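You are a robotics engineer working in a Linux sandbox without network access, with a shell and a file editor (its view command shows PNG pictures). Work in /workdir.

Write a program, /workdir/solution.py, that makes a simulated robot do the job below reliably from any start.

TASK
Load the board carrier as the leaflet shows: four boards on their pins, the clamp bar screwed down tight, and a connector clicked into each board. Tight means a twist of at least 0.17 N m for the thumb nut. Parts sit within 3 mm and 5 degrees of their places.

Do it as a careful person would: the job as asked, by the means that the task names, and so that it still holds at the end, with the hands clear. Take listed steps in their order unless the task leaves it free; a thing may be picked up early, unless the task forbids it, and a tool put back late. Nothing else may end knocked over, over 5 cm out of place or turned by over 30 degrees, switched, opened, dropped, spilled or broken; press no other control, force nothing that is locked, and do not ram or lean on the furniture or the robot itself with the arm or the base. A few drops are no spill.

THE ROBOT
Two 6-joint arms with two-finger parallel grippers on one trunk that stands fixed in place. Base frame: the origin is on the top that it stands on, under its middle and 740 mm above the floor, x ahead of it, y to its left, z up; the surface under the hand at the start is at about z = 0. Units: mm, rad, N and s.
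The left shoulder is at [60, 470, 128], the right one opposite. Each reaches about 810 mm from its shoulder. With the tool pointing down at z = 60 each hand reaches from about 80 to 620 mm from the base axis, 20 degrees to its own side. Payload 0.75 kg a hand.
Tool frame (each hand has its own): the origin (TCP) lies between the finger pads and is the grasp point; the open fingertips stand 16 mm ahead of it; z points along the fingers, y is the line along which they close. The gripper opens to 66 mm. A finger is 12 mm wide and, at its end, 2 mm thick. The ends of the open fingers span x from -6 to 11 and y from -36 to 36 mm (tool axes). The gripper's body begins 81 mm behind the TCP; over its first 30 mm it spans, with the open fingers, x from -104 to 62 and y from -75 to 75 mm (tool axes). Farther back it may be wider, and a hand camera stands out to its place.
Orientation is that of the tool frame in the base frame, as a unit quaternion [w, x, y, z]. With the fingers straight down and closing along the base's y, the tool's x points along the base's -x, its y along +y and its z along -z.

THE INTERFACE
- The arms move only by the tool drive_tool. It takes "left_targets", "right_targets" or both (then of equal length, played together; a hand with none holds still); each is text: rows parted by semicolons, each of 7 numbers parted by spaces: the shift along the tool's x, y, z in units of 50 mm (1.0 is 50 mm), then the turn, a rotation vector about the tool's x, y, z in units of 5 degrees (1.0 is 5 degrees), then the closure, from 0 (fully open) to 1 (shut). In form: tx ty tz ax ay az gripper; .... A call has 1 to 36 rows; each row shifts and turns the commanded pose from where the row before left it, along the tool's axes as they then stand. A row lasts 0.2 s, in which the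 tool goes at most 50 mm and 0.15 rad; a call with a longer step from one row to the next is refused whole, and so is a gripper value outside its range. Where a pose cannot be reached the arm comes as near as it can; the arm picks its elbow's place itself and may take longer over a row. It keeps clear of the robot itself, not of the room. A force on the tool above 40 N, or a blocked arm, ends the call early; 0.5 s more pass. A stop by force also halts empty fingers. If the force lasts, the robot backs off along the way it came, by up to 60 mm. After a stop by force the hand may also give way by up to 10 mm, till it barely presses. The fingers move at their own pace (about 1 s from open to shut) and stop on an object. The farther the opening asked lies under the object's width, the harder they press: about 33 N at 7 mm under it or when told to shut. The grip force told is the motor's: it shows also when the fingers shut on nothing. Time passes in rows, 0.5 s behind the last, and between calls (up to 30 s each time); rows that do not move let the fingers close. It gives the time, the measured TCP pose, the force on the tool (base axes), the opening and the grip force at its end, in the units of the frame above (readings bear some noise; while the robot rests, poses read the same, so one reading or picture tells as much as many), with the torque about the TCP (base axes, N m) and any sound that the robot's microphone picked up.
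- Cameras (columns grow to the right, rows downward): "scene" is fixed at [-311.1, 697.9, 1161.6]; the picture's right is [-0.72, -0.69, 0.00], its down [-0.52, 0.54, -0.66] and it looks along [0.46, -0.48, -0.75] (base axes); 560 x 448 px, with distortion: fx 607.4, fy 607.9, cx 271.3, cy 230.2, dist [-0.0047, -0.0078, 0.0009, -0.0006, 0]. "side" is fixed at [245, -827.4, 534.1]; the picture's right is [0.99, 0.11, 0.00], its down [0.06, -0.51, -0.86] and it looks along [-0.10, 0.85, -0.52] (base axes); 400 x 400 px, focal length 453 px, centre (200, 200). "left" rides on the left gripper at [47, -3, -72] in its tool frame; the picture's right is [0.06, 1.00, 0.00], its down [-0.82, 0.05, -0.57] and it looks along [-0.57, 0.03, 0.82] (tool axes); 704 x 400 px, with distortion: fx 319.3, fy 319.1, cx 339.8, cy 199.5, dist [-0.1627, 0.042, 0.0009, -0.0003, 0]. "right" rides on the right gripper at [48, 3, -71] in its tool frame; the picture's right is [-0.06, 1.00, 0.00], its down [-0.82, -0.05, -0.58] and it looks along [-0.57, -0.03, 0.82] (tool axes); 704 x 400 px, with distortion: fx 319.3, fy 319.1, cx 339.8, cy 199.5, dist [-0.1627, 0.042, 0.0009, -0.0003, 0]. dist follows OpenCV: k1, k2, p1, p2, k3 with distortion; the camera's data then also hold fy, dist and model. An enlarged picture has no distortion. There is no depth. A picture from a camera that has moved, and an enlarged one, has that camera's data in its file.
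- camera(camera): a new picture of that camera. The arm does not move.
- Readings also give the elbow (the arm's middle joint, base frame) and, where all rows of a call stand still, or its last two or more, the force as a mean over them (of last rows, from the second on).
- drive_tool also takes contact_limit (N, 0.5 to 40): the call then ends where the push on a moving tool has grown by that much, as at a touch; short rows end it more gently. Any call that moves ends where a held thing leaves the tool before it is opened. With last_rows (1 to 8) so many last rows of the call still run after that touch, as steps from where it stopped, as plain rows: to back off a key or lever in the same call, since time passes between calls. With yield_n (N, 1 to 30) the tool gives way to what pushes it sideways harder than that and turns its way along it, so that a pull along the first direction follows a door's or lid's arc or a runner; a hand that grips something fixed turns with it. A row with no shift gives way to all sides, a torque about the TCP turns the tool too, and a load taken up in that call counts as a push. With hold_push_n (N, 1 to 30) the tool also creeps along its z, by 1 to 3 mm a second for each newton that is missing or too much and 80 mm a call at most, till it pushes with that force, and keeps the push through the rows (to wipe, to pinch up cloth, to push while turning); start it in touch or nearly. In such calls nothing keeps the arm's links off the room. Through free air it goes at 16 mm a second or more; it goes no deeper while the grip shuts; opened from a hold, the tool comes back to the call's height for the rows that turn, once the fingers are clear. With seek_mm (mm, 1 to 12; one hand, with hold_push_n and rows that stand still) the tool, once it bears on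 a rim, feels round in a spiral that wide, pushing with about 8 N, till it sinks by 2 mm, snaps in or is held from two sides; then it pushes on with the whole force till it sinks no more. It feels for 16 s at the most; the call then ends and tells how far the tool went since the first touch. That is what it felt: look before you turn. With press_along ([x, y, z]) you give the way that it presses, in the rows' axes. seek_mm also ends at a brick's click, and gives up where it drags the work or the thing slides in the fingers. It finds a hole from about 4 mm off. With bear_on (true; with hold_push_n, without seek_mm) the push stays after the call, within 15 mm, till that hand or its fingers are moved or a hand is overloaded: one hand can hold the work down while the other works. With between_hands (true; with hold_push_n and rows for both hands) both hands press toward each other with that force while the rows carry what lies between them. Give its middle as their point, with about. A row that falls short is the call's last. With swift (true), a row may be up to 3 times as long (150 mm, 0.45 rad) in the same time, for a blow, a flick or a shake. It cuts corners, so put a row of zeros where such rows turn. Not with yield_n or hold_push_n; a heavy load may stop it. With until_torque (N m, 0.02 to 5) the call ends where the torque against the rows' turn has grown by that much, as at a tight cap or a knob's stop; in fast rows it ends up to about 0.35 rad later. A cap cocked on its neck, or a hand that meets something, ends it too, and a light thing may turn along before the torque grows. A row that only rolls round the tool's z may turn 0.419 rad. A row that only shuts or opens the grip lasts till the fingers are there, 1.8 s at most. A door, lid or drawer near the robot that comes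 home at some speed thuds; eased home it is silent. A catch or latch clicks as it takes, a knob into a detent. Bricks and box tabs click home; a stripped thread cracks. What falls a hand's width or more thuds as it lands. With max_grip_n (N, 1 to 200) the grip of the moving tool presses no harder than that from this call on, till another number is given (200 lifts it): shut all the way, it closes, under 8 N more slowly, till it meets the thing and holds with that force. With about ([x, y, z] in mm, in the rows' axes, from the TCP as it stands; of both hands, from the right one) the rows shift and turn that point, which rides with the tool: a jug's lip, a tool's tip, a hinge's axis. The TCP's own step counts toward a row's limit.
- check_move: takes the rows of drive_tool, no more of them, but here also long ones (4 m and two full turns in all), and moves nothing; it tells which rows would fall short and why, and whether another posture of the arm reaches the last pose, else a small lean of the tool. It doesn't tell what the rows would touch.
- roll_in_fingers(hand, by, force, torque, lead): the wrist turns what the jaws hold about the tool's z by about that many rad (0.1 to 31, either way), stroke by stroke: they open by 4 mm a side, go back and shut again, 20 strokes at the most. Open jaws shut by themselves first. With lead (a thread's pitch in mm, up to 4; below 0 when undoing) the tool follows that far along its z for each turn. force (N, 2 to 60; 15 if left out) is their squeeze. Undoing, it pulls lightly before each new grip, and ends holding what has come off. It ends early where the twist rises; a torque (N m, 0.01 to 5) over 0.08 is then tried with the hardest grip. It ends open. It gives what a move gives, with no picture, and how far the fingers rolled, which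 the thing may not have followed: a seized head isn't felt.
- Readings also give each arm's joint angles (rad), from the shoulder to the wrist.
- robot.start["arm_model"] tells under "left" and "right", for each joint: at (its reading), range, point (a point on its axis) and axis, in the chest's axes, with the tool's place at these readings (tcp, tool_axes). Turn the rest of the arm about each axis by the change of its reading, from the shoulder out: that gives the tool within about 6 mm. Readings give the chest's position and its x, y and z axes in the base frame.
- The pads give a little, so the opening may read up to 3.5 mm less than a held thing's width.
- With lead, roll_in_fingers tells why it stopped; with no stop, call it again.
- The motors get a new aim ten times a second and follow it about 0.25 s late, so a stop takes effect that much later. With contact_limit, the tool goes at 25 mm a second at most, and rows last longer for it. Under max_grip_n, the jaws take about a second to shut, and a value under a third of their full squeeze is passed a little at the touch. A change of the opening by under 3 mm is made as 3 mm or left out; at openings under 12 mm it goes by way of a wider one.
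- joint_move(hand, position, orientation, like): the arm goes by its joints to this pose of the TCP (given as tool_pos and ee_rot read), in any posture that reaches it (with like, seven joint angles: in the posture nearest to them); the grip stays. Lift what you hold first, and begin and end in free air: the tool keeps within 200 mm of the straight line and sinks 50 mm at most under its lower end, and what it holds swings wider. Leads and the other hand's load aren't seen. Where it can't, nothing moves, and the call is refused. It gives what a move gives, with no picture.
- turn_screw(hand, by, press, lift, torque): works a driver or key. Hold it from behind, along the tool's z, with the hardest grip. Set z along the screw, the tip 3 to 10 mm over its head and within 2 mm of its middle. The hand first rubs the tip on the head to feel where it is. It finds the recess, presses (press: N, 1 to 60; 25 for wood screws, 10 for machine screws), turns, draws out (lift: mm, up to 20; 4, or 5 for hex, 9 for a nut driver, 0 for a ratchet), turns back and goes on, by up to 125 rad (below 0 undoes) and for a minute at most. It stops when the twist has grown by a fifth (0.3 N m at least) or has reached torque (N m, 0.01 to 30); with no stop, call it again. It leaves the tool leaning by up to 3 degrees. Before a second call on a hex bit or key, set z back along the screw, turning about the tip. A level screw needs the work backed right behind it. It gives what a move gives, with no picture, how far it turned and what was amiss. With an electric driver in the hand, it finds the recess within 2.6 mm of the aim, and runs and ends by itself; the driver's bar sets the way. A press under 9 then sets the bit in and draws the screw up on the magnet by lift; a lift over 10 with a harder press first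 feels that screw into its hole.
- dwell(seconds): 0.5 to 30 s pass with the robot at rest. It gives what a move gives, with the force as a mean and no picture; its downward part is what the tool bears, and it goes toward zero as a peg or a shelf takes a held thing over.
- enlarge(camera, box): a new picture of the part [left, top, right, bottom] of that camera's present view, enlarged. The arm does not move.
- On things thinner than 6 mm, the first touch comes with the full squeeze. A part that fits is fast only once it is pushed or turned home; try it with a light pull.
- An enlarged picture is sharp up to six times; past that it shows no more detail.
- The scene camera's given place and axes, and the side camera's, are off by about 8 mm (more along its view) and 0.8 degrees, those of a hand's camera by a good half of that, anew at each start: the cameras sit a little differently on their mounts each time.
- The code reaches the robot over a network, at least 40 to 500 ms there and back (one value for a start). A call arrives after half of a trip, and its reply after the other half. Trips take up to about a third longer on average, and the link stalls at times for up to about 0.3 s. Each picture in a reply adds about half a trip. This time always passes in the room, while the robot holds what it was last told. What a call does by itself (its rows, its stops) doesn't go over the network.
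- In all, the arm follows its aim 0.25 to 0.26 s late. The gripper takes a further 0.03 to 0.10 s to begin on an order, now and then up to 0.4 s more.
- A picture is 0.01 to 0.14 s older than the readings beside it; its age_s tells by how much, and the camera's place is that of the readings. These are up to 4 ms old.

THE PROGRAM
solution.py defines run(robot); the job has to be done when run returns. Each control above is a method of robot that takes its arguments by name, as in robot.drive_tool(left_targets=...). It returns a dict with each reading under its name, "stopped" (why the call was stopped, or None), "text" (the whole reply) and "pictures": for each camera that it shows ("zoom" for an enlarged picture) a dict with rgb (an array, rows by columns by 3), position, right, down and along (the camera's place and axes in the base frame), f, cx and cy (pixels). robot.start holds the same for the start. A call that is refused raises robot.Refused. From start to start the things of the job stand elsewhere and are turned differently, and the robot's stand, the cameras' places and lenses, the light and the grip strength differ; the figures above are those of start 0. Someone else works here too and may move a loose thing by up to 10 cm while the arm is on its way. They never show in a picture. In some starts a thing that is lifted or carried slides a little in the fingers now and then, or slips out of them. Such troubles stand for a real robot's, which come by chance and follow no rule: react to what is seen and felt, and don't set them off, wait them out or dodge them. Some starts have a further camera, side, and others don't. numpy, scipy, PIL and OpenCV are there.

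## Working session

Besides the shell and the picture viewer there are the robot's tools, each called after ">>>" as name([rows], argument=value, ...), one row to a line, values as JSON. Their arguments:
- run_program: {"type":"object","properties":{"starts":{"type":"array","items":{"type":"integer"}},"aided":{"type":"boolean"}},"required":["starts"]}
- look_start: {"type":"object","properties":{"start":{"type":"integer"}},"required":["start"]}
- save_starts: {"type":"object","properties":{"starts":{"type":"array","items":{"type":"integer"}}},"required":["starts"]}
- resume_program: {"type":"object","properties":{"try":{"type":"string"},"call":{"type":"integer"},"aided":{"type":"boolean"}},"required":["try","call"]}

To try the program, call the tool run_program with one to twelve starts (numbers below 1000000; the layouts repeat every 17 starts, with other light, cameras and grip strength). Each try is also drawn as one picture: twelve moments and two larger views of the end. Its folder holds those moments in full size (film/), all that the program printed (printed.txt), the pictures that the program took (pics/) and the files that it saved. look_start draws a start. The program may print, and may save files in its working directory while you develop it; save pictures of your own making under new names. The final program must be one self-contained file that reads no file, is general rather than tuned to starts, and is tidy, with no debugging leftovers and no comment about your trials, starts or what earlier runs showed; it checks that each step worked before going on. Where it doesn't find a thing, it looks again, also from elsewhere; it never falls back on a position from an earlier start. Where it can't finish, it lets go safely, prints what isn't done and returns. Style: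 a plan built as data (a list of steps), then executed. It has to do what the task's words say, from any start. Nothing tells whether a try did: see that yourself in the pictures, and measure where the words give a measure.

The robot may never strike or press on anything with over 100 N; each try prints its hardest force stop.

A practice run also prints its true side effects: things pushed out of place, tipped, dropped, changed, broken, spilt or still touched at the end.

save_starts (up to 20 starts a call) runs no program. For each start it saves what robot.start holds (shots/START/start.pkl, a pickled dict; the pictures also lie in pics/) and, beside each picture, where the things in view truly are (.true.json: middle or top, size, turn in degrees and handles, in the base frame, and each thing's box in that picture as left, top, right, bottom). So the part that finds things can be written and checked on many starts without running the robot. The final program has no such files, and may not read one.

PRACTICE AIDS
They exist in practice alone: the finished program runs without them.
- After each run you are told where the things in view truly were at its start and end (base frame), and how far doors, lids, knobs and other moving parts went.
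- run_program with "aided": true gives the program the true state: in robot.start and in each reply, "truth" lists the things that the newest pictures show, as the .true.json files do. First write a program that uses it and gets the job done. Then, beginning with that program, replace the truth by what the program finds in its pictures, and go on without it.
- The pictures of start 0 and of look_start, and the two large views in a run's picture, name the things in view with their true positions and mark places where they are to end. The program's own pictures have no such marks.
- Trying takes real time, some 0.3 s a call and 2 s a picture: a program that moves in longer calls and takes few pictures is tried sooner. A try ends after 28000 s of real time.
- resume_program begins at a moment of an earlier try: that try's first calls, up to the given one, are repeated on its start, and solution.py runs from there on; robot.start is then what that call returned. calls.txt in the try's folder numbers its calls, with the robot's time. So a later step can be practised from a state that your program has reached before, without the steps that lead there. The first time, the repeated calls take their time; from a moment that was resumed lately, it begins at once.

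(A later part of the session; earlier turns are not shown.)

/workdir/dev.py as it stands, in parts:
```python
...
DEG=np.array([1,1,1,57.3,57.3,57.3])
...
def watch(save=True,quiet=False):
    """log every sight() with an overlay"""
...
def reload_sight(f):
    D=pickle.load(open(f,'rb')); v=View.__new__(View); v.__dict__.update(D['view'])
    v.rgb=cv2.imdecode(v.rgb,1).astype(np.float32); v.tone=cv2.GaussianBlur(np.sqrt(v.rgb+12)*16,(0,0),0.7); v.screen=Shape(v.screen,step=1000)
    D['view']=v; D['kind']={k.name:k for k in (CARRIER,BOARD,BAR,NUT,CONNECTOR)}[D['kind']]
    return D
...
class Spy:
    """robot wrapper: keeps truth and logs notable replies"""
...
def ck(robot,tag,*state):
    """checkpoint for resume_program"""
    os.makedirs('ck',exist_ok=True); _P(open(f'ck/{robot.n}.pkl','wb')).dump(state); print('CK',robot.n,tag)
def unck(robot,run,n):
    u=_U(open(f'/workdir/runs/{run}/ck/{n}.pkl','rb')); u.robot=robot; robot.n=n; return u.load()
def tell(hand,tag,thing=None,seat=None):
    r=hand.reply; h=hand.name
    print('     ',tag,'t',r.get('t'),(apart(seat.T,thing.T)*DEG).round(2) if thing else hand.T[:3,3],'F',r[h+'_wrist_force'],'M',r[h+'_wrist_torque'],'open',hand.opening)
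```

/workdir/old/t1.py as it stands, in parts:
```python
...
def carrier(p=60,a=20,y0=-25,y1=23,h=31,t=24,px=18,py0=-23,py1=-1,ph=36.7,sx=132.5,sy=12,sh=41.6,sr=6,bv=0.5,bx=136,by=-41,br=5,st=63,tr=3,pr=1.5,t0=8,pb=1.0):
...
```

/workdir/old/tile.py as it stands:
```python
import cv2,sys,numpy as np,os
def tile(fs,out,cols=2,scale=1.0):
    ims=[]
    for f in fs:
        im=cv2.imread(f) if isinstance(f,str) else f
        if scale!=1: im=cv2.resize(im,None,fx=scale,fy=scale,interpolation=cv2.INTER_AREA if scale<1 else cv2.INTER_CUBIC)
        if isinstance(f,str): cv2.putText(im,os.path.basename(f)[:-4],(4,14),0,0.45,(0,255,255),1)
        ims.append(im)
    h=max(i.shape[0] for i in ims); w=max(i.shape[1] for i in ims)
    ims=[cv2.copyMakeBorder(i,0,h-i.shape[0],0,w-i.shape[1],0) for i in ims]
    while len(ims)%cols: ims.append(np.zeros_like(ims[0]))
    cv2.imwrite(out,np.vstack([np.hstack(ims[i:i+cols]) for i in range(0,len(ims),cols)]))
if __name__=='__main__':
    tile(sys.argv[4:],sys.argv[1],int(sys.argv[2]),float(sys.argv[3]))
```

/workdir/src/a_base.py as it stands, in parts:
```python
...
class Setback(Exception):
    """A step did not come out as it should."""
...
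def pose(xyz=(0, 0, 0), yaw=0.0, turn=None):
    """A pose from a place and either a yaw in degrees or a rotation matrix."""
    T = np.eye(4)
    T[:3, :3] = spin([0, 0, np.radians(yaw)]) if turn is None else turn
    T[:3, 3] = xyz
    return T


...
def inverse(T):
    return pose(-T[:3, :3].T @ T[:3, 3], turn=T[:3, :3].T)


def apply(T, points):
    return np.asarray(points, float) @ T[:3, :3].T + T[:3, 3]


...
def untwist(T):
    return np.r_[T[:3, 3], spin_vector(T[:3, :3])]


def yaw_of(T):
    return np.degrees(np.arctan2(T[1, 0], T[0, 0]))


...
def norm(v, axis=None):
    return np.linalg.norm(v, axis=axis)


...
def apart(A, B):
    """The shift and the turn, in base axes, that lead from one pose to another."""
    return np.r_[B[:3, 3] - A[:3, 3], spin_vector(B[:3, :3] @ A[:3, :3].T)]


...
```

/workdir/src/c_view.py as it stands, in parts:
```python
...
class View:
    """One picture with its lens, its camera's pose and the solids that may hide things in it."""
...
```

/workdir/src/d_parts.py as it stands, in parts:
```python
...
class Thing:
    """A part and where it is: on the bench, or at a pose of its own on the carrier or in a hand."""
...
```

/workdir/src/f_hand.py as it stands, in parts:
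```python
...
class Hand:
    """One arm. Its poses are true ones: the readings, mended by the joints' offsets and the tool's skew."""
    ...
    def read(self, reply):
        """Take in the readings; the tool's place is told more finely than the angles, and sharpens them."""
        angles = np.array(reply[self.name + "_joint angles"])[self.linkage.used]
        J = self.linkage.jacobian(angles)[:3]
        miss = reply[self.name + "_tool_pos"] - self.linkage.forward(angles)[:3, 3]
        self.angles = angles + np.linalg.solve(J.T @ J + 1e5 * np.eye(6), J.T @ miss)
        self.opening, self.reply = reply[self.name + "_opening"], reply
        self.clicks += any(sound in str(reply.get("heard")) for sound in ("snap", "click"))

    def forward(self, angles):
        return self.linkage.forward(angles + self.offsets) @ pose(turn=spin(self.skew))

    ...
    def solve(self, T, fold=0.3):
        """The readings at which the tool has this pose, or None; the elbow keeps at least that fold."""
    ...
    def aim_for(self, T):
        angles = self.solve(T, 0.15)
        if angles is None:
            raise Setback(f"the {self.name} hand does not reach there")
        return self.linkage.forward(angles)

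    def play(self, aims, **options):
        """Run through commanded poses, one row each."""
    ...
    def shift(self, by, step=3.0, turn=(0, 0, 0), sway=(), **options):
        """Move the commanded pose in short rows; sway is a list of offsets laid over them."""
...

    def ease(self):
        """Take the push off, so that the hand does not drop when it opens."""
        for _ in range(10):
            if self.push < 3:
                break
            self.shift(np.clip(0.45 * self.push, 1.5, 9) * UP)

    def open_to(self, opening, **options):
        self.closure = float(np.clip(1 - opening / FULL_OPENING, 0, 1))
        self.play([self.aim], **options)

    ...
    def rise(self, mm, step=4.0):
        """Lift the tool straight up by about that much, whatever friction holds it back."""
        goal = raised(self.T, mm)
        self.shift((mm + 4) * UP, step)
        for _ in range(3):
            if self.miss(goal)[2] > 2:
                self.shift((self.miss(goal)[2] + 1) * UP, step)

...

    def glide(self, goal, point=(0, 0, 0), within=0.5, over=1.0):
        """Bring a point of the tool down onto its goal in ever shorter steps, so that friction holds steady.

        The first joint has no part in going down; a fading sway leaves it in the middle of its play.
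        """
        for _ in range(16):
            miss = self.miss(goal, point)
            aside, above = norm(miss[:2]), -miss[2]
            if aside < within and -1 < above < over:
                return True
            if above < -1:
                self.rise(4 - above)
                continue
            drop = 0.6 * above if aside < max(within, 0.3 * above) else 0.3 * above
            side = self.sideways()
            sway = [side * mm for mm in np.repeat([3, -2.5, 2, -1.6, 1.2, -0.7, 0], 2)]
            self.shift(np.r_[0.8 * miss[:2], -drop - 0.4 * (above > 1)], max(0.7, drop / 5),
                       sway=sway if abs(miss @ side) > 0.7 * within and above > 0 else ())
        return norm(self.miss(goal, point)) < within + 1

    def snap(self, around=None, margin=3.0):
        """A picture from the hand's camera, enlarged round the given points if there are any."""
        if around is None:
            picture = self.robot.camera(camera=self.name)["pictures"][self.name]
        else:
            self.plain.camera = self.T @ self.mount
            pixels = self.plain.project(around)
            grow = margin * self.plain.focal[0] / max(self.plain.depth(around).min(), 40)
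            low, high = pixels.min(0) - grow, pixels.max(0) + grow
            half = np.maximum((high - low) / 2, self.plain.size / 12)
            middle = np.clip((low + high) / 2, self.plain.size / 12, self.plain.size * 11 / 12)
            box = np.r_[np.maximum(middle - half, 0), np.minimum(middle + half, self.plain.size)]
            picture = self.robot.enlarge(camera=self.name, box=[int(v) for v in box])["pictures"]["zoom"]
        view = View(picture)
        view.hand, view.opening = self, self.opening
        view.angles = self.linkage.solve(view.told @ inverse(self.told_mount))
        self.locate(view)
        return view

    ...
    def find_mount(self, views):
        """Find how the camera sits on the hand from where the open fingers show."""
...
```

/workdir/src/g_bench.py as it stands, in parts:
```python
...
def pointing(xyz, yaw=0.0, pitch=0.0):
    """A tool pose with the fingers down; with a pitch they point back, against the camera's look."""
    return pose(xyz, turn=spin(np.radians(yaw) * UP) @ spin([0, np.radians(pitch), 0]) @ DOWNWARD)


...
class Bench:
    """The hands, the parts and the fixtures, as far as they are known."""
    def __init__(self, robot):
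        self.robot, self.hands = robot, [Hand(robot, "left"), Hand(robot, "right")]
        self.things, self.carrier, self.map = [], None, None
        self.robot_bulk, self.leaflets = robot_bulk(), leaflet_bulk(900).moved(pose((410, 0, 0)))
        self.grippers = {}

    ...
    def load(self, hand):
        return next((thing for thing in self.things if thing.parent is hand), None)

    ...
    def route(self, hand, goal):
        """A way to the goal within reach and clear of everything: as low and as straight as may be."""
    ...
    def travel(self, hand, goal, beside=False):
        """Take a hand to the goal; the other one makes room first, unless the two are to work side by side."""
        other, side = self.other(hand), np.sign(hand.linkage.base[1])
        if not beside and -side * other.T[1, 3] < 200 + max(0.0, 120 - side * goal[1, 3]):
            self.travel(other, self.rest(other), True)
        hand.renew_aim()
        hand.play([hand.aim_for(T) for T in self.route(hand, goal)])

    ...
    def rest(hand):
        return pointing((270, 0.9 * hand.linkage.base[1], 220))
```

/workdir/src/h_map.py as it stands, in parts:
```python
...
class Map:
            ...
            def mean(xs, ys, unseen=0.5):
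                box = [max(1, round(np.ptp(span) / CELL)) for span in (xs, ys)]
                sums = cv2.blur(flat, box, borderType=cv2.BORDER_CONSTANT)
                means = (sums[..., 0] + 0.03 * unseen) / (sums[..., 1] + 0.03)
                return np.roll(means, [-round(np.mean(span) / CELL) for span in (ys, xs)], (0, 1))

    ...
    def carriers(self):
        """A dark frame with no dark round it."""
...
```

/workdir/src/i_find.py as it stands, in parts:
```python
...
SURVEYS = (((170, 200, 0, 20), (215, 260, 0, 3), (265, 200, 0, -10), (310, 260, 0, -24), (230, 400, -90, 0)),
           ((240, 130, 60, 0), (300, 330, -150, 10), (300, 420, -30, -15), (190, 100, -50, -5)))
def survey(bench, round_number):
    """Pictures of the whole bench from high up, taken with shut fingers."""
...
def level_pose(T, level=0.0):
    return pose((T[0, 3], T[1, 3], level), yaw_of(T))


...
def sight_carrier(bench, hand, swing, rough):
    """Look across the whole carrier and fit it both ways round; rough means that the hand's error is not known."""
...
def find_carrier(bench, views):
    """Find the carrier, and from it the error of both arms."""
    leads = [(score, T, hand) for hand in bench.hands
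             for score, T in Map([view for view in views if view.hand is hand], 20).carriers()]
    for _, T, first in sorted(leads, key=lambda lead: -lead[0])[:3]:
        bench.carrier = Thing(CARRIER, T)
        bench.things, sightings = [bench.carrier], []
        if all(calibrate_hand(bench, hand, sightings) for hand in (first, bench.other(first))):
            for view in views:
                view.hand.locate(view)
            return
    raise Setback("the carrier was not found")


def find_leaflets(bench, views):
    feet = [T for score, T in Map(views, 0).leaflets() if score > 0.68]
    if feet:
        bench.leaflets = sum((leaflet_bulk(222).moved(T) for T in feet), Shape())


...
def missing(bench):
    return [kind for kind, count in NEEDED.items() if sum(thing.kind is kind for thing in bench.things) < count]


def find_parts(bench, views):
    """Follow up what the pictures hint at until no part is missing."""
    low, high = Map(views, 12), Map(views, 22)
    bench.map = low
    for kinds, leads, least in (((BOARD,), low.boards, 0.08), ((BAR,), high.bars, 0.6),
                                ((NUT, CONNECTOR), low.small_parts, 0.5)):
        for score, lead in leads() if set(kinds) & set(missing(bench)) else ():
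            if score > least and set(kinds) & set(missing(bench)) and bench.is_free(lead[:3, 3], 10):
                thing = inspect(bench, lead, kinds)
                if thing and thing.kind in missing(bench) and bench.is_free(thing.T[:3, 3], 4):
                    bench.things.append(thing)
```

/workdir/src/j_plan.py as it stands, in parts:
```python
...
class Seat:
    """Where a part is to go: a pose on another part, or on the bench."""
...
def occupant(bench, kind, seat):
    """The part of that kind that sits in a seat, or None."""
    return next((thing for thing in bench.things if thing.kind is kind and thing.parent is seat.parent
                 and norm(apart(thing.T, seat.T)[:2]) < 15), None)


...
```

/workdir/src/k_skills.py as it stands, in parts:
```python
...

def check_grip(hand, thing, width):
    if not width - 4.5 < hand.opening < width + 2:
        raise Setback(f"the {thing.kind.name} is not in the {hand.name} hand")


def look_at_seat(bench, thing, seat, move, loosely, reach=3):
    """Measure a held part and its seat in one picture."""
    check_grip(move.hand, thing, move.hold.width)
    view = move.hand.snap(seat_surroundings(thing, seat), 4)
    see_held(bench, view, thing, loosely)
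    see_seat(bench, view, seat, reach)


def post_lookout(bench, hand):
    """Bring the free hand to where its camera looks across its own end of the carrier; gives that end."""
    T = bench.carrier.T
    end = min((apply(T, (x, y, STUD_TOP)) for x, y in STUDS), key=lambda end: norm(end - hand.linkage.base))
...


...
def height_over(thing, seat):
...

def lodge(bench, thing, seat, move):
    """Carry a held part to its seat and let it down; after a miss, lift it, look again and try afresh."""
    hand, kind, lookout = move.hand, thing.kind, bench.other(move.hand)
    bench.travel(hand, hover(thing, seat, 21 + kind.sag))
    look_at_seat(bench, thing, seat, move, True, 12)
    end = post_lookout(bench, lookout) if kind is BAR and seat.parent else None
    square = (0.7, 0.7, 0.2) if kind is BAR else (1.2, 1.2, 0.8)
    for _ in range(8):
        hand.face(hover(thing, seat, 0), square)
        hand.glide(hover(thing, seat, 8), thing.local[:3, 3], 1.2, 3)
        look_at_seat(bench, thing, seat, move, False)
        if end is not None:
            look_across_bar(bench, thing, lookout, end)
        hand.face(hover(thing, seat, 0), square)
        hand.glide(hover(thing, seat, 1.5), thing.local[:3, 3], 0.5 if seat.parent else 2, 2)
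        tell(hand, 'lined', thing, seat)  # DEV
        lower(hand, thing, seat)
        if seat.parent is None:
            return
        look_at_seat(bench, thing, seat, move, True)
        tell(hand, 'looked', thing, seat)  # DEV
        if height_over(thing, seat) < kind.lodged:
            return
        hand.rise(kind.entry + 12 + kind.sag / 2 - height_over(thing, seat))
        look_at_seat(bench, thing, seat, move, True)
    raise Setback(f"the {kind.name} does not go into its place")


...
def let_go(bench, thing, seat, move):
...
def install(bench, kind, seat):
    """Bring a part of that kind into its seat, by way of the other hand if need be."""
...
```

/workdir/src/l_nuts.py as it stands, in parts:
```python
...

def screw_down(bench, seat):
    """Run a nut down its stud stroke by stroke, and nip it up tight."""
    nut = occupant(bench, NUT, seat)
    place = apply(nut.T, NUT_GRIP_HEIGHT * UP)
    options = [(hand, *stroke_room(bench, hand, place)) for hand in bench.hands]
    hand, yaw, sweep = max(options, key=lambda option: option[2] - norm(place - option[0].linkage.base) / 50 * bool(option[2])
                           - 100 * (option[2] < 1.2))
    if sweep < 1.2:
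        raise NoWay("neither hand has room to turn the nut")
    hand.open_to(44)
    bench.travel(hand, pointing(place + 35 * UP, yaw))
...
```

```bash
cd /workdir && cat > t6.py <<'E'
from dev import *
class R: pass
b,thing,seat,move=unck(R(),'024_start22',480)
h=move.hand
D=reload_sight('runs/024_start22/o/002.pkl'); v=D['view']
print(D['who'],D['T'][:3,3],thing.T[:3,3],seat.T[:3,3],b.carrier.T[:3,3],yaw_of(b.carrier.T))
print(v.angles,h.angles,(apart(h.T,v.tool)*DEG))
print(inverse(h.linkage.forward(h.angles))@v.told, h.told_mount, sep='\n')
print(seat.local, seat.parent is b.carrier, b.carrier.T@b.carrier.T.T)
E
python t6.py
```

```text
see_held [207.03 -98.    81.27] [ 207.74 -100.27   80.92] [207.88 -94.49  52.01] [178.76  34.83  -0.47] 107.96406107515173
[ 1.19  0.22  1.71 -0.01  1.26 -0.78] [ 1.19  0.22  1.71 -0.01  1.26 -0.78] [-0.73  2.24  0.35  0.11 -0.09  0.05]
[[ -0.06  -0.82  -0.57  46.47]
 [  1.    -0.05  -0.04   3.35]
 [  0.    -0.58   0.82 -72.51]
 [  0.     0.     0.     1.  ]]
[[ -0.06  -0.82  -0.57  48.71]
 [  1.    -0.05  -0.03   3.44]
 [ -0.    -0.58   0.82 -72.12]
 [  0.     0.     0.     1.  ]]
[[   1.     0.     0.  -132. ]
 [   0.     1.     0.    12. ]
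 [   0.     0.     1.    52.5]
 [   0.     0.     0.     1. ]] True [[31956.82  6225.87   -83.75   178.76]
 [ 6225.87  1213.97   -16.32    34.83]
 [  -83.75   -16.32     1.22    -0.47]
 [  178.76    34.83    -0.47     1.  ]]
```

```bash
cd /workdir && cat > t6.py <<'E'
from dev import *
class R: pass
for f in sorted(glob.glob('shots/*/start.pkl'))[:8]:
    r=R(); r.start=pickle.load(open(f,'rb'))
    out=[]
    for n in ('left','right'):
        h=Hand(r,n); q=r.start[n+'_ee_rot']; T=pose(r.start[n+'_tool_pos'],turn=Rotation.from_quat([*q[1:],q[0]]).as_matrix())
        out+=[h.told_mount[:3,3],(inverse(T)@h.plain.told)[:3,3]]
    print(f,*out)
print({k:v for k,v in r.start['pictures']['left'].items() if k!='rgb'}); print(r.start.keys())
for run,n,o in (('024_start22',480,2),('022_start22',484,4),('022_start22',535,22)):
    b,*rest=unck(R(),run,n); h=[m for m in rest if isinstance(m,Move)][0].hand
    v=reload_sight(f'runs/{run}/o/{o:03d}.pkl')['view']
    print(h.name,(inverse(h.linkage.forward(h.angles))@v.told)[:3,3],h.told_mount[:3,3],h.opening)
for run in ('018_start22','018_start18'):
  for f in sorted(glob.glob(f'runs/{run}/ck/*.pkl'),key=lambda f:int(f.split('/')[-1][:-4])):
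    n=int(f.split('/')[-1][:-4]); b,*rest=unck(R(),run,n)
    pics=[p for p in glob.glob(f'runs/{run}/pics/*.json') if 'true' not in p]
    best=None
    for h in b.hands:
        T=h.linkage.forward(h.angles)
        for p in pics:
            d=json.load(open(p)); l=apply(inverse(T),d['position'])
            if norm(l-h.told_mount[:3,3])<4 and int(os.path.basename(p).split('_')[0]) in range(n-3,n+40): print(run,n,h.name,os.path.basename(p),(l-h.told_mount[:3,3]).round(2),h.opening)
E
python t6.py | head -70
```

```text
shots/0/start.pkl [ 47.14  -2.86 -72.42] [ 47.02  -2.9  -72.65] [ 47.87   3.37 -71.77] [ 48.02   3.32 -71.75]
shots/1/start.pkl [ 47.34  -2.88 -71.65] [ 47.26  -2.83 -71.78] [ 46.84   2.29 -71.93] [ 46.97   2.27 -71.95]
shots/10/start.pkl [ 47.94  -2.35 -73.13] [ 47.87  -2.21 -73.26] [ 48.     1.59 -72.13] [ 47.93   1.58 -72.34]
shots/11/start.pkl [ 46.91  -2.61 -72.99] [ 46.57  -2.66 -73.07] [ 48.56   3.42 -72.13] [ 48.7    3.21 -72.14]
shots/12/start.pkl [ 47.16  -2.66 -72.55] [ 47.01  -2.71 -72.57] [ 48.2    3.48 -71.78] [ 48.2    3.72 -71.97]
shots/13/start.pkl [ 47.07  -2.64 -72.85] [ 46.91  -2.55 -72.98] [ 48.57   2.79 -71.76] [ 48.31   2.92 -71.85]
shots/14/start.pkl [ 47.88  -2.57 -72.55] [ 47.71  -2.51 -72.46] [ 47.02   2.19 -71.61] [ 47.     2.16 -71.56]
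shots/15/start.pkl [ 47.68  -3.48 -72.93] [ 47.62  -3.31 -72.97] [ 46.65   3.7  -71.85] [ 46.65   3.65 -72.07]
{'position': array([284.2, 117.3, 316.7]), 'right': array([-0.05,  1.  ,  0.01]), 'down': array([0.82, 0.04, 0.57]), 'along': array([ 0.56,  0.04, -0.82]), 'f': 319.3, 'cx': 339.8, 'cy': 199.5, 'fy': 319.1, 'dist': array([-0.16,  0.04,  0.  , -0.  ,  0.  ]), 'model': 'radial', 'age_s': 0.04}
dict_keys(['stopped', 'text', 't', 'left_tool_pos', 'left_ee_rot', 'left_wrist_force', 'left_wrist_torque', 'left_opening', 'left_finger_force', 'left_joint angles', 'left_elbow', 'right_tool_pos', 'right_ee_rot', 'right_wrist_force', 'right_wrist_torque', 'right_opening', 'right_finger_force', 'right_joint angles', 'right_elbow', 'chest position', 'chest axes', 'pictures', 'arm_model'])
right [ 46.47   3.35 -72.51] [ 48.71   3.44 -72.12] 22.5
left [ 47.93  -2.87 -72.84] [ 47.22  -2.8  -73.25] 22.9
right [ 48.25   3.89 -71.37] [ 48.71   3.44 -72.12] 22.9
018_start22 74 left 090_zoom.json [-0.73 -0.21  0.42] 65.9
018_start22 74 right 095_zoom.json [-0.86  0.72  0.08] 65.5
018_start22 104 left 130_zoom.json [0.31 0.29 0.27] 52.9
018_start22 113 left 140_zoom.json [0.12 0.22 0.31] 63.8
018_start22 141 left 171_zoom.json [ 0.65 -0.12 -0.03] 42.8
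018_start22 158 left 171_zoom.json [ 0.23 -0.63  0.52] 42.8
018_start22 158 left 191_zoom.json [ 0.66 -0.05  0.31] 42.8
018_start22 181 left 216_zoom.json [ 0.97 -0.04 -0.05] 50.0
018_start22 216 left 254_zoom.json [0.59 0.22 0.56] 42.8
018_start22 290 left 310_zoom.json [3.51 0.28 1.54] 52.9
018_start22 309 left 333_zoom.json [ 1.64 -0.08  0.27] 52.9
018_start22 394 left 413_zoom.json [ 0.95 -1.13  0.35] 15.3
018_start22 420 left 443_zoom.json [-0.61  0.75  0.84] 15.3
018_start22 440 left 443_zoom.json [ 0.2  -0.32  0.71] 15.3
018_start22 440 left 470_zoom.json [ 0.8  -0.66  0.27] 15.3
018_start18 75 left 089_zoom.json [-0.11 -0.14  0.42] 66.0
018_start18 75 right 096_zoom.json [-0.13  0.61 -0.19] 66.0
018_start18 106 left 132_zoom.json [ 0.48 -0.42 -0.08] 52.9
018_start18 117 left 145_zoom.json [ 0.82 -0.61 -0.93] 59.8
018_start18 147 left 179_zoom.json [ 0.32  0.14 -0.11] 42.8
018_start18 171 left 206_zoom.json [ 0.22  0.22 -0.05] 50.0
018_start18 193 left 230_zoom.json [ 0.35 -0.07 -0.11] 42.8
018_start18 212 left 251_zoom.json [ 0.07 -0.02 -0.08] 42.8
018_start18 212 left 230_zoom.json [-2.73 -2.46 -1.57] 42.8
018_start18 295 right 330_zoom.json [0.45 0.46 3.51] 15.3
018_start18 354 right 384_zoom.json [-0.04  1.27  1.36] 15.3
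```

```bash
cd /workdir && cat > solution.py <<'E'
import sys; sys.path.insert(0,'/workdir')
from dev import *
import dev
def run(robot):
    sys.stdout=open('log.txt','w',buffering=1); t=time.time(); robot=Spy(robot)
    b=Bench(robot); h=b.hands[1]
    b.travel(b.hands[0],b.rest(b.hands[0]))
    def told():
        r=h.reply; q=r['right_ee_rot']; return pose(r['right_tool_pos'],turn=Rotation.from_quat([*q[1:],q[0]]).as_matrix())
    for xyz,yaw in (((208,-95,150),108),((208,-95,140),108),((208,-95,150),18),((208,-95,150),-72),((300,-300,150),108),((300,-300,150),0),((300,-470,300),0)):
        b.travel(h,pointing(xyz,yaw)); A=told()
        p1=robot.camera(camera='right')['pictures']['right']
        p2=robot.enlarge(camera='right',box=[100,0,600,399])['pictures']['zoom']
        h.read(robot.dwell(seconds=0.5)); B=told()
        p3=robot.enlarge(camera='right',box=[300,200,500,399])['pictures']['zoom']
        print(xyz,yaw,'creep',apart(A,B)[:3],*[apply(inverse(B),p['position']) for p in (p1,p2,p3)],'base err',p3['position']-apply(B,[48,3,-71.5]),(untwist(inverse(h.told_mount)@inverse(B)@View(p3).told)*DEG)[3:])
E
```

```text
(no output)
```

>>> run_program(starts=[22], aided=true)

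```text
start 22: the program ran to its end; ended at 55 s after 39 calls; force stops 0; side effects: none; picture: runs/025_start22/film.png
truly, at the start (base frame, mm): board carrier middle [180.0, 32.0, 31.0], turned 107.0 degrees; sensor board middle [328.0, 344.0, 17.0], turned -94.0 degrees; sensor board middle [321.0, 270.0, 17.0], turned -99.0 degrees; sensor board middle [412.0, 336.0, 17.0], turned -97.0 degrees; sensor board middle [405.0, 262.0, 17.0], turned -93.0 degrees; clamp bar middle [435.0, 60.0, 17.0], turned -89.0 degrees; sensor connector middle [215.0, -240.0, 19.0], turned -57.0 degrees; sensor connector middle [368.0, -171.0, 19.0], turned 73.0 degrees; sensor connector middle [331.0, 90.0, 19.0], turned -177.0 degrees; sensor connector middle [323.0, -196.0, 19.0], turned 116.0 degrees; thumb nut middle [303.0, -297.0, 7.0], turned -32.0 degrees; thumb nut middle [473.0, -343.0, 7.0], turned 115.0 degrees; bar rest middle [435.0, 60.0, 6.0], turned -89.0 degrees; board rest middle [367.0, 303.0, 6.0], turned -96.0 degrees; carrier leaflet middle [595.0, 25.0, 133.0], turned -96.0 degrees; red scrap tray middle [315.0, 510.0, 15.0], turned -90.0 degrees
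truly, at the end (base frame, mm): board carrier middle [180.0, 32.0, 31.0], turned 107.0 degrees; sensor board middle [328.0, 344.0, 17.0], turned -94.0 degrees; sensor board middle [321.0, 270.0, 17.0], turned -99.0 degrees; sensor board middle [412.0, 336.0, 17.0], turned -97.0 degrees; sensor board middle [405.0, 262.0, 17.0], turned -93.0 degrees; clamp bar middle [435.0, 60.0, 17.0], turned -89.0 degrees; sensor connector middle [215.0, -240.0, 19.0], turned -57.0 degrees; sensor connector middle [368.0, -171.0, 19.0], turned 73.0 degrees; sensor connector middle [331.0, 90.0, 19.0], turned -177.0 degrees; sensor connector middle [323.0, -196.0, 19.0], turned 116.0 degrees; thumb nut middle [303.0, -297.0, 7.0], turned -32.0 degrees; thumb nut middle [473.0, -343.0, 7.0], turned 115.0 degrees; red scrap tray middle [315.0, 510.0, 15.0], turned -90.0 degrees; board rest middle [367.0, 303.0, 6.0], turned -96.0 degrees; scorched sensor plug middle [414.0, 680.0, 19.0], turned -84.0 degrees
```

```bash
cd /workdir && grep -v dwell runs/025_start22/log.txt | cut -c1-330
```

```text
(208, -95, 150) 108 creep [ 0.   0.  -0.7] [ 46.96   3.58 -72.33] [ 46.93   3.67 -72.33] [ 47.02   3.7  -72.03] base err [-0.97  0.72  0.52] [-0.13  0.   -0.15]
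(208, -95, 140) 108 creep [ 0.  -0.1 -0.5] [ 46.96   3.58 -72.03] [ 46.96   3.58 -71.93] [ 46.95   3.57 -71.63] base err [-0.87  0.82  0.12] [-0.11  0.01 -0.15]
(208, -95, 150) 18 creep [ 0.  -0.1 -0.1] [ 48.27   3.74 -71.87] [ 48.27   3.74 -71.87] [ 48.4    3.68 -71.86] base err [-0.59  0.53  0.36] [-0.07  0.13 -0.04]
(208, -95, 150) -72 creep [ 0.1  0.3 -0.1] [ 48.25   2.27 -72.17] [ 48.25   2.27 -72.17] [ 48.28   2.17 -72.17] base err [-0.87  0.02  0.68] [ 0.08  0.09 -0.09]
(300, -300, 150) 108 creep [-0.3 -0.2 -0.1] [ 46.6    3.7  -71.96] [ 46.6    3.7  -71.96] [ 46.73   3.95 -71.85] base err [-1.28  0.93  0.36] [-0.15 -0.05 -0.2 ]
(300, -300, 150) 0 creep [-0.2  0.2  0. ] [ 48.46   3.18 -71.97] [ 48.46   3.18 -71.97] [ 48.56   3.08 -71.97] base err [-0.56  0.09  0.48] [-0.04  0.07 -0.1 ]
(300, -470, 300) 0 creep [-0.1 -0.1 -0.1] [ 48.51   3.42 -71.97] [ 48.51   3.42 -71.97] [ 48.6    3.42 -71.76] base err [-0.6   0.42  0.27] [-0.09  0.17 -0.07]
```

```bash
cd /workdir
cat > ed.py <<'E'
def sub(p,*pairs):
    p='/workdir/src/'+p; s=open(p).read()
    for a,b in pairs:
        assert s.count(a)==1,(p,a,s.count(a))
        s=s.replace(a,b)
    open(p,'w').write(s)
E
python - <<'E'
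from ed import sub
sub('f_hand.py',
('''        view.hand, view.opening = self, self.opening
        view.angles = self.linkage.solve(view.told @ inverse(self.told_mount))
''','''        view.hand, view.opening, view.angles = self, self.opening, self.angles
'''),
('1e5 * np.eye(6)','2e4 * np.eye(6)'),
('''    def ease(self):''','''    def seek(self):
        """Feel round, bearing lightly on a rim, till the held part sinks in."""
        self.ease()
        self.play([self.aim] * 2, hold_push_n=6, seek_mm=3, press_along=[float(v) for v in -self.aim[2, :3]])

    def ease(self):'''),
('within=0.5, over=1.0):','within=0.5, over=1.0, tries=16):'),
('''        for _ in range(16):
            miss = self.miss(goal, point)''','''        for _ in range(tries):
            miss = self.miss(goal, point)'''))
sub('g_bench.py',
('''        hand.play([hand.aim_for(T) for T in self.route(hand, goal)])''','''        aims = [hand.aim_for(T) for T in self.route(hand, goal)]
        hand.play(aims + aims[-1:])'''),
('self.things, self.carrier, self.map = [], None, None','self.things, self.carrier, self.map = [], Thing(CARRIER, pose()), None'))
sub('i_find.py',
('''        bench.carrier = Thing(CARRIER, T)
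        bench.things, sightings = [bench.carrier], []
''','''        bench.carrier.put(T)
        bench.things, sightings = [bench.carrier], []
'''),
('''            return
    raise Setback("the carrier was not found")
''','''            return True
    bench.things = []
    return False


def follow_carrier(bench, views):
    """Find the carrier again, where it was or else where the pictures hint at it."""
    known = bench.carrier.T
    for T in [known] + [T for _, T in Map(views, 20).carriers()]:
        for hand in sorted(bench.hands, key=lambda hand: norm(T[:3, 3] - hand.linkage.base)):
            bench.carrier.put(level_pose(T))
            try:
                fit = max(sight_carrier(bench, hand, 0, True)[2], key=lambda fit: fit.found)
            except NoWay:
                continue
            if fit.found > 0.5:
                bench.carrier.put(level_pose(fit.T))
                return True
    bench.carrier.put(known)
    return False
'''),
('    bench.map = low\n','    bench.map = bench.map or low\n'),
('''                    bench.things.append(thing)
''','''                    bench.things.append(thing)


def take_stock(bench):
    """Find the carrier and, afresh, all parts that are not on it; what one round of pictures misses, the next may show."""
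    bench.things = [thing for thing in bench.things if thing is bench.carrier or thing.parent]
    bench.map = None
    for round_number in range(len(SURVEYS)):
        views = survey(bench, round_number)
        if bench.map is None:
            if not (follow_carrier if bench.things else find_carrier)(bench, views):
                continue
            find_leaflets(bench, views)
        find_parts(bench, views)
        if not missing(bench):
            break
    if bench.map is None:
        raise Setback("the carrier was not found")
    print('missing', [kind.name for kind in missing(bench)])  # DEV
'''))
sub('k_skills.py',
('''    end = post_lookout(bench, lookout) if kind is BAR and seat.parent else None
''','''    end = post_lookout(bench, lookout) if kind is BAR and seat.parent and LOOKOUT else None
'''),
('def lodge(','LOOKOUT = False\n\n\ndef lodge('),
('thing.local[:3, 3], 1.2, 3)','thing.local[:3, 3], 1.2, 3, 6)'),
('0.5 if seat.parent else 2, 2)','0.6 if seat.parent else 2, 2, 12 if kind is BAR else 6)'),
('''            return
        look_at_seat(bench, thing, seat, move, True)
        tell''','''            return
        if kind is not BAR and height_over(thing, seat) > kind.lodged:
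            hand.seek()
            tell(hand, 'sought', thing, seat)  # DEV
        look_at_seat(bench, thing, seat, move, True)
        tell'''))
sub('l_nuts.py',
('''def screw_down(bench, seat):
    """Run a nut down its stud stroke by stroke, and nip it up tight."""
''','''def screw_down(bench, seat):
    """Run a nut down its stud stroke by stroke, and nip it up tight."""
'''))
E
cat > src/z_run.py <<'E'


# ---------------------------------------------------------------- the plan

def get_ready(bench):
    park(bench)
    for hand in bench.hands:
        hand.find_mount([hand.plain, hand.snap()])


def park(bench):
    for hand in sorted(bench.hands, key=lambda hand: abs(hand.T[1, 3])):
        bench.travel(hand, bench.rest(hand))


def plug_in(bench, pad):
    install(bench, CONNECTOR, Seat(occupant(bench, BOARD, pad), pose(SOCKET)))


def loading_plan(bench):
    """The leaflet's steps as (title, action, arguments). Near pads stay free longest, as places to hand a board over."""
    boards = [thing.T[:3, 3] for thing in bench.things if thing.kind is BOARD] or [np.zeros(3)]
    pads = sorted(((number, Seat(bench.carrier, pose((x, 0, PAD_TOP)))) for number, x in enumerate(PADS, 1)),
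                  key=lambda pad: -norm(pad[1].T[:3, 3] - np.mean(boards, 0)))
    studs = [(number, Seat(bench.carrier, pose((x, y, BAR_LEVEL + 10)), True)) for number, (x, y) in enumerate(STUDS, 1)]
    plan = [(f"board {number} on its pins", install, BOARD, pad) for number, pad in pads]
    plan += [("clamp bar on the studs", install, BAR, Seat(bench.carrier, pose((0, STUDS[0][1], BAR_LEVEL))))]
    for number, stud in studs:
        plan += [(f"thumb nut {number} on its stud", install, NUT, stud), (f"thumb nut {number} tight", screw_down, stud)]
    plan += [("thumb nut 1 still tight", screw_down, studs[0][1])]
    plan += [(f"connector clicked into board {number}", plug_in, pad) for number, pad in pads]
    return plan + [("hands clear", park)]


def free_hand(bench, hand):
    """Leave a hand empty and above the work; a part that it still holds goes back where it was taken from."""
    thing = bench.load(hand)
    hand.ease()
    if thing and is_holding(hand, thing.move.hold.width):
        hand.rise(35)
        lodge(bench, thing, thing.move.origin, thing.move)
        let_go(bench, thing, thing.move.origin, thing.move)
        return
    if thing:
        bench.things.remove(thing)
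    if hand.T[2, 3] < 130:
        hand.open_to(min(hand.opening + 12, FULL_OPENING))
        hand.rise(40)


def recover(bench):
    for hand in bench.hands:
        free_hand(bench, hand)
    take_stock(bench)


def carry_out(bench, plan, prepare_retry):
    """Work through a plan, with a few tries at each step; gives the titles of the steps that are not done."""
    for index, (title, action, *arguments) in enumerate(plan):
        for attempt in range(4):
            try:
                if attempt:
                    prepare_retry(bench)
                ck(bench.robot, title, bench, plan[index:])  # DEV
                action(bench, *arguments)
                print(f"done: {title}")
                break
            except (Setback, bench.robot.Refused) as setback:
                print(f"setback at '{title}': {setback}")
                trouble(bench)  # DEV
        else:
            return [step[0] for step in plan[index:]]
    return []


def give_up(bench):
    """Let go of everything as gently as may be, and take the hands away."""
    for hand in bench.hands:
        try:
            free_hand(bench, hand)
        except (Setback, bench.robot.Refused):
            hand.shift(-max(hand.T[2, 3] - 15, 1) * UP, contact_limit=6)
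            hand.open_to(min(hand.opening + 12, FULL_OPENING))
            hand.rise(60)
    park(bench)


def run(robot):
    bench = Bench(robot)
    undone = carry_out(bench, [("cameras checked", get_ready), ("carrier and parts found", take_stock)], park)
    plan = loading_plan(bench)
    undone = undone + [step[0] for step in plan] if undone else carry_out(bench, plan, recover)
    if undone:
        try:
            give_up(bench)
        except (Setback, robot.Refused) as setback:
            print(f"setback while letting go: {setback}")
        print("NOT DONE: " + "; ".join(undone))
E
python - <<'E'
from ed import sub
sub('k_skills.py',
('''def check_grip(hand, thing, width):
    if not width - 4.5 < hand.opening < width + 2:
''','''def is_holding(hand, width):
    return hand.closure == 1 and width - 4.5 < hand.opening < width + 2


def check_grip(hand, thing, width):
    if not is_holding(hand, width):
'''))
E
cat >> dev.py <<'E'
def trouble(bench):
    import traceback; print('   TRACE',' < '.join(f'{f.name}:{f.lineno}' for f in traceback.extract_tb(sys.exc_info()[2])[::-1]))
    bench.robot.camera(camera='scene'); print('   TRUTH',[(t['name'][-9:],t['centre'],t['yaw'],t['foot_top_z']) for t in bench.robot.truth if 'leaflet' not in t['name']])
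def full(robot):
    sys.stdout=open('log.txt','w',buffering=1); t=time.time(); watch(); run(Spy(robot)); print('WALL',time.time()-t)
def again(robot,name,n):
    sys.stdout=open('log.txt','w',buffering=1); t=time.time(); watch(); b,plan=unck(Spy(robot),name,n)
    print(carry_out(b,plan,recover)); print('WALL',time.time()-t)
E
cat > solution.py <<'E'
import sys; sys.path.insert(0,'/workdir')
import dev
def run(robot): dev.full(robot)
E
python -c "import dev"
```

```text
(no output)
```

>>> run_program(starts=[18,22], aided=true)

```text
start 18: the program ran to its end; ended at 1479 s after 849 calls; force stops 0; side effects: none; picture: runs/026_start18/film.png
truly, at the start (base frame, mm): board carrier middle [302.0, -3.0, 31.0], turned -93.0 degrees; sensor board middle [251.0, 310.0, 17.0], turned -91.0 degrees; sensor board middle [247.0, 237.0, 17.0], turned -96.0 degrees; sensor board middle [335.0, 306.0, 17.0], turned -94.0 degrees; sensor board middle [331.0, 232.0, 17.0], turned -90.0 degrees; clamp bar middle [429.0, -47.0, 17.0], turned -89.0 degrees; sensor connector middle [257.0, -264.0, 19.0], turned 126.0 degrees; sensor connector middle [175.0, -45.0, 19.0], turned 115.0 degrees; sensor connector middle [360.0, -296.0, 19.0], turned -72.0 degrees; sensor connector middle [359.0, -253.0, 19.0], turned -89.0 degrees; thumb nut middle [187.0, 103.0, 7.0], turned -153.0 degrees; thumb nut middle [173.0, -247.0, 7.0], turned 109.0 degrees; bar rest middle [429.0, -47.0, 6.0], turned -89.0 degrees; board rest middle [291.0, 271.0, 6.0], turned -93.0 degrees; carrier leaflet middle [612.0, -90.0, 133.0], turned -92.0 degrees; red scrap tray middle [315.0, 460.0, 15.0], turned -90.0 degrees
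truly, at the end (base frame, mm): board carrier middle [302.0, -3.0, 31.0], turned -93.0 degrees; sensor board middle [306.0, 87.0, 37.0], turned -93.0 degrees; sensor board middle [300.0, -32.0, 37.0], turned -93.0 degrees; sensor board middle [304.0, 27.0, 37.0], turned -93.0 degrees; sensor board middle [297.0, -93.0, 37.0], turned -94.0 degrees; clamp bar middle [430.0, -31.0, 17.0], turned -91.0 degrees; sensor connector middle [257.0, -264.0, 19.0], turned 126.0 degrees; sensor connector middle [175.0, -45.0, 19.0], turned 115.0 degrees; sensor connector middle [360.0, -296.0, 19.0], turned -72.0 degrees; sensor connector middle [359.0, -253.0, 19.0], turned -89.0 degrees; thumb nut middle [187.0, 103.0, 7.0], turned -153.0 degrees; thumb nut middle [173.0, -247.0, 7.0], turned 109.0 degrees; red scrap tray middle [315.0, 460.0, 15.0], turned -90.0 degrees; board rest middle [291.0, 271.0, 6.0], turned -93.0 degrees; scorched sensor plug middle [414.0, 630.0, 19.0], turned -84.0 degrees; sensor unit leaflet middle [603.0, 660.0, 133.0], turned -90.0 degrees

start 22: the program ran to its end; ended at 719 s after 391 calls; force stops 0; side effects: none; picture: runs/026_start22/film.png
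truly, at the start (base frame, mm): board carrier middle [180.0, 32.0, 31.0], turned 107.0 degrees; sensor board middle [328.0, 344.0, 17.0], turned -94.0 degrees; sensor board middle [321.0, 270.0, 17.0], turned -99.0 degrees; sensor board middle [412.0, 336.0, 17.0], turned -97.0 degrees; sensor board middle [405.0, 262.0, 17.0], turned -93.0 degrees; clamp bar middle [435.0, 60.0, 17.0], turned -89.0 degrees; sensor connector middle [215.0, -240.0, 19.0], turned -57.0 degrees; sensor connector middle [368.0, -171.0, 19.0], turned 73.0 degrees; sensor connector middle [331.0, 90.0, 19.0], turned -177.0 degrees; sensor connector middle [323.0, -196.0, 19.0], turned 116.0 degrees; thumb nut middle [303.0, -297.0, 7.0], turned -32.0 degrees; thumb nut middle [473.0, -343.0, 7.0], turned 115.0 degrees; bar rest middle [435.0, 60.0, 6.0], turned -89.0 degrees; board rest middle [367.0, 303.0, 6.0], turned -96.0 degrees; carrier leaflet middle [595.0, 25.0, 133.0], turned -96.0 degrees; red scrap tray middle [315.0, 510.0, 15.0], turned -90.0 degrees
truly, at the end (base frame, mm): board carrier middle [180.0, 32.0, 31.0], turned 107.0 degrees; sensor board middle [171.0, 60.0, 37.0], turned 107.0 degrees; sensor board middle [206.0, -54.0, 37.0], turned 107.0 degrees; sensor board middle [154.0, 118.0, 37.0], turned 107.0 degrees; sensor board middle [189.0, 3.0, 37.0], turned 107.0 degrees; clamp bar middle [168.0, 28.0, 47.0], turned -73.0 degrees; sensor connector middle [215.0, -240.0, 19.0], turned -57.0 degrees; sensor connector middle [368.0, -171.0, 19.0], turned 73.0 degrees; sensor connector middle [331.0, 90.0, 19.0], turned -177.0 degrees; sensor connector middle [323.0, -196.0, 19.0], turned 116.0 degrees; thumb nut middle [207.0, -98.0, 64.0], turned 49.0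 degrees; thumb nut middle [473.0, -343.0, 7.0], turned 115.0 degrees; red scrap tray middle [315.0, 510.0, 15.0], turned -90.0 degrees; board rest middle [367.0, 303.0, 6.0], turned -96.0 degrees; bar rest middle [435.0, 60.0, 6.0], turned -89.0 degrees; scorched sensor plug middle [414.0, 680.0, 19.0], turned -84.0 degrees
```

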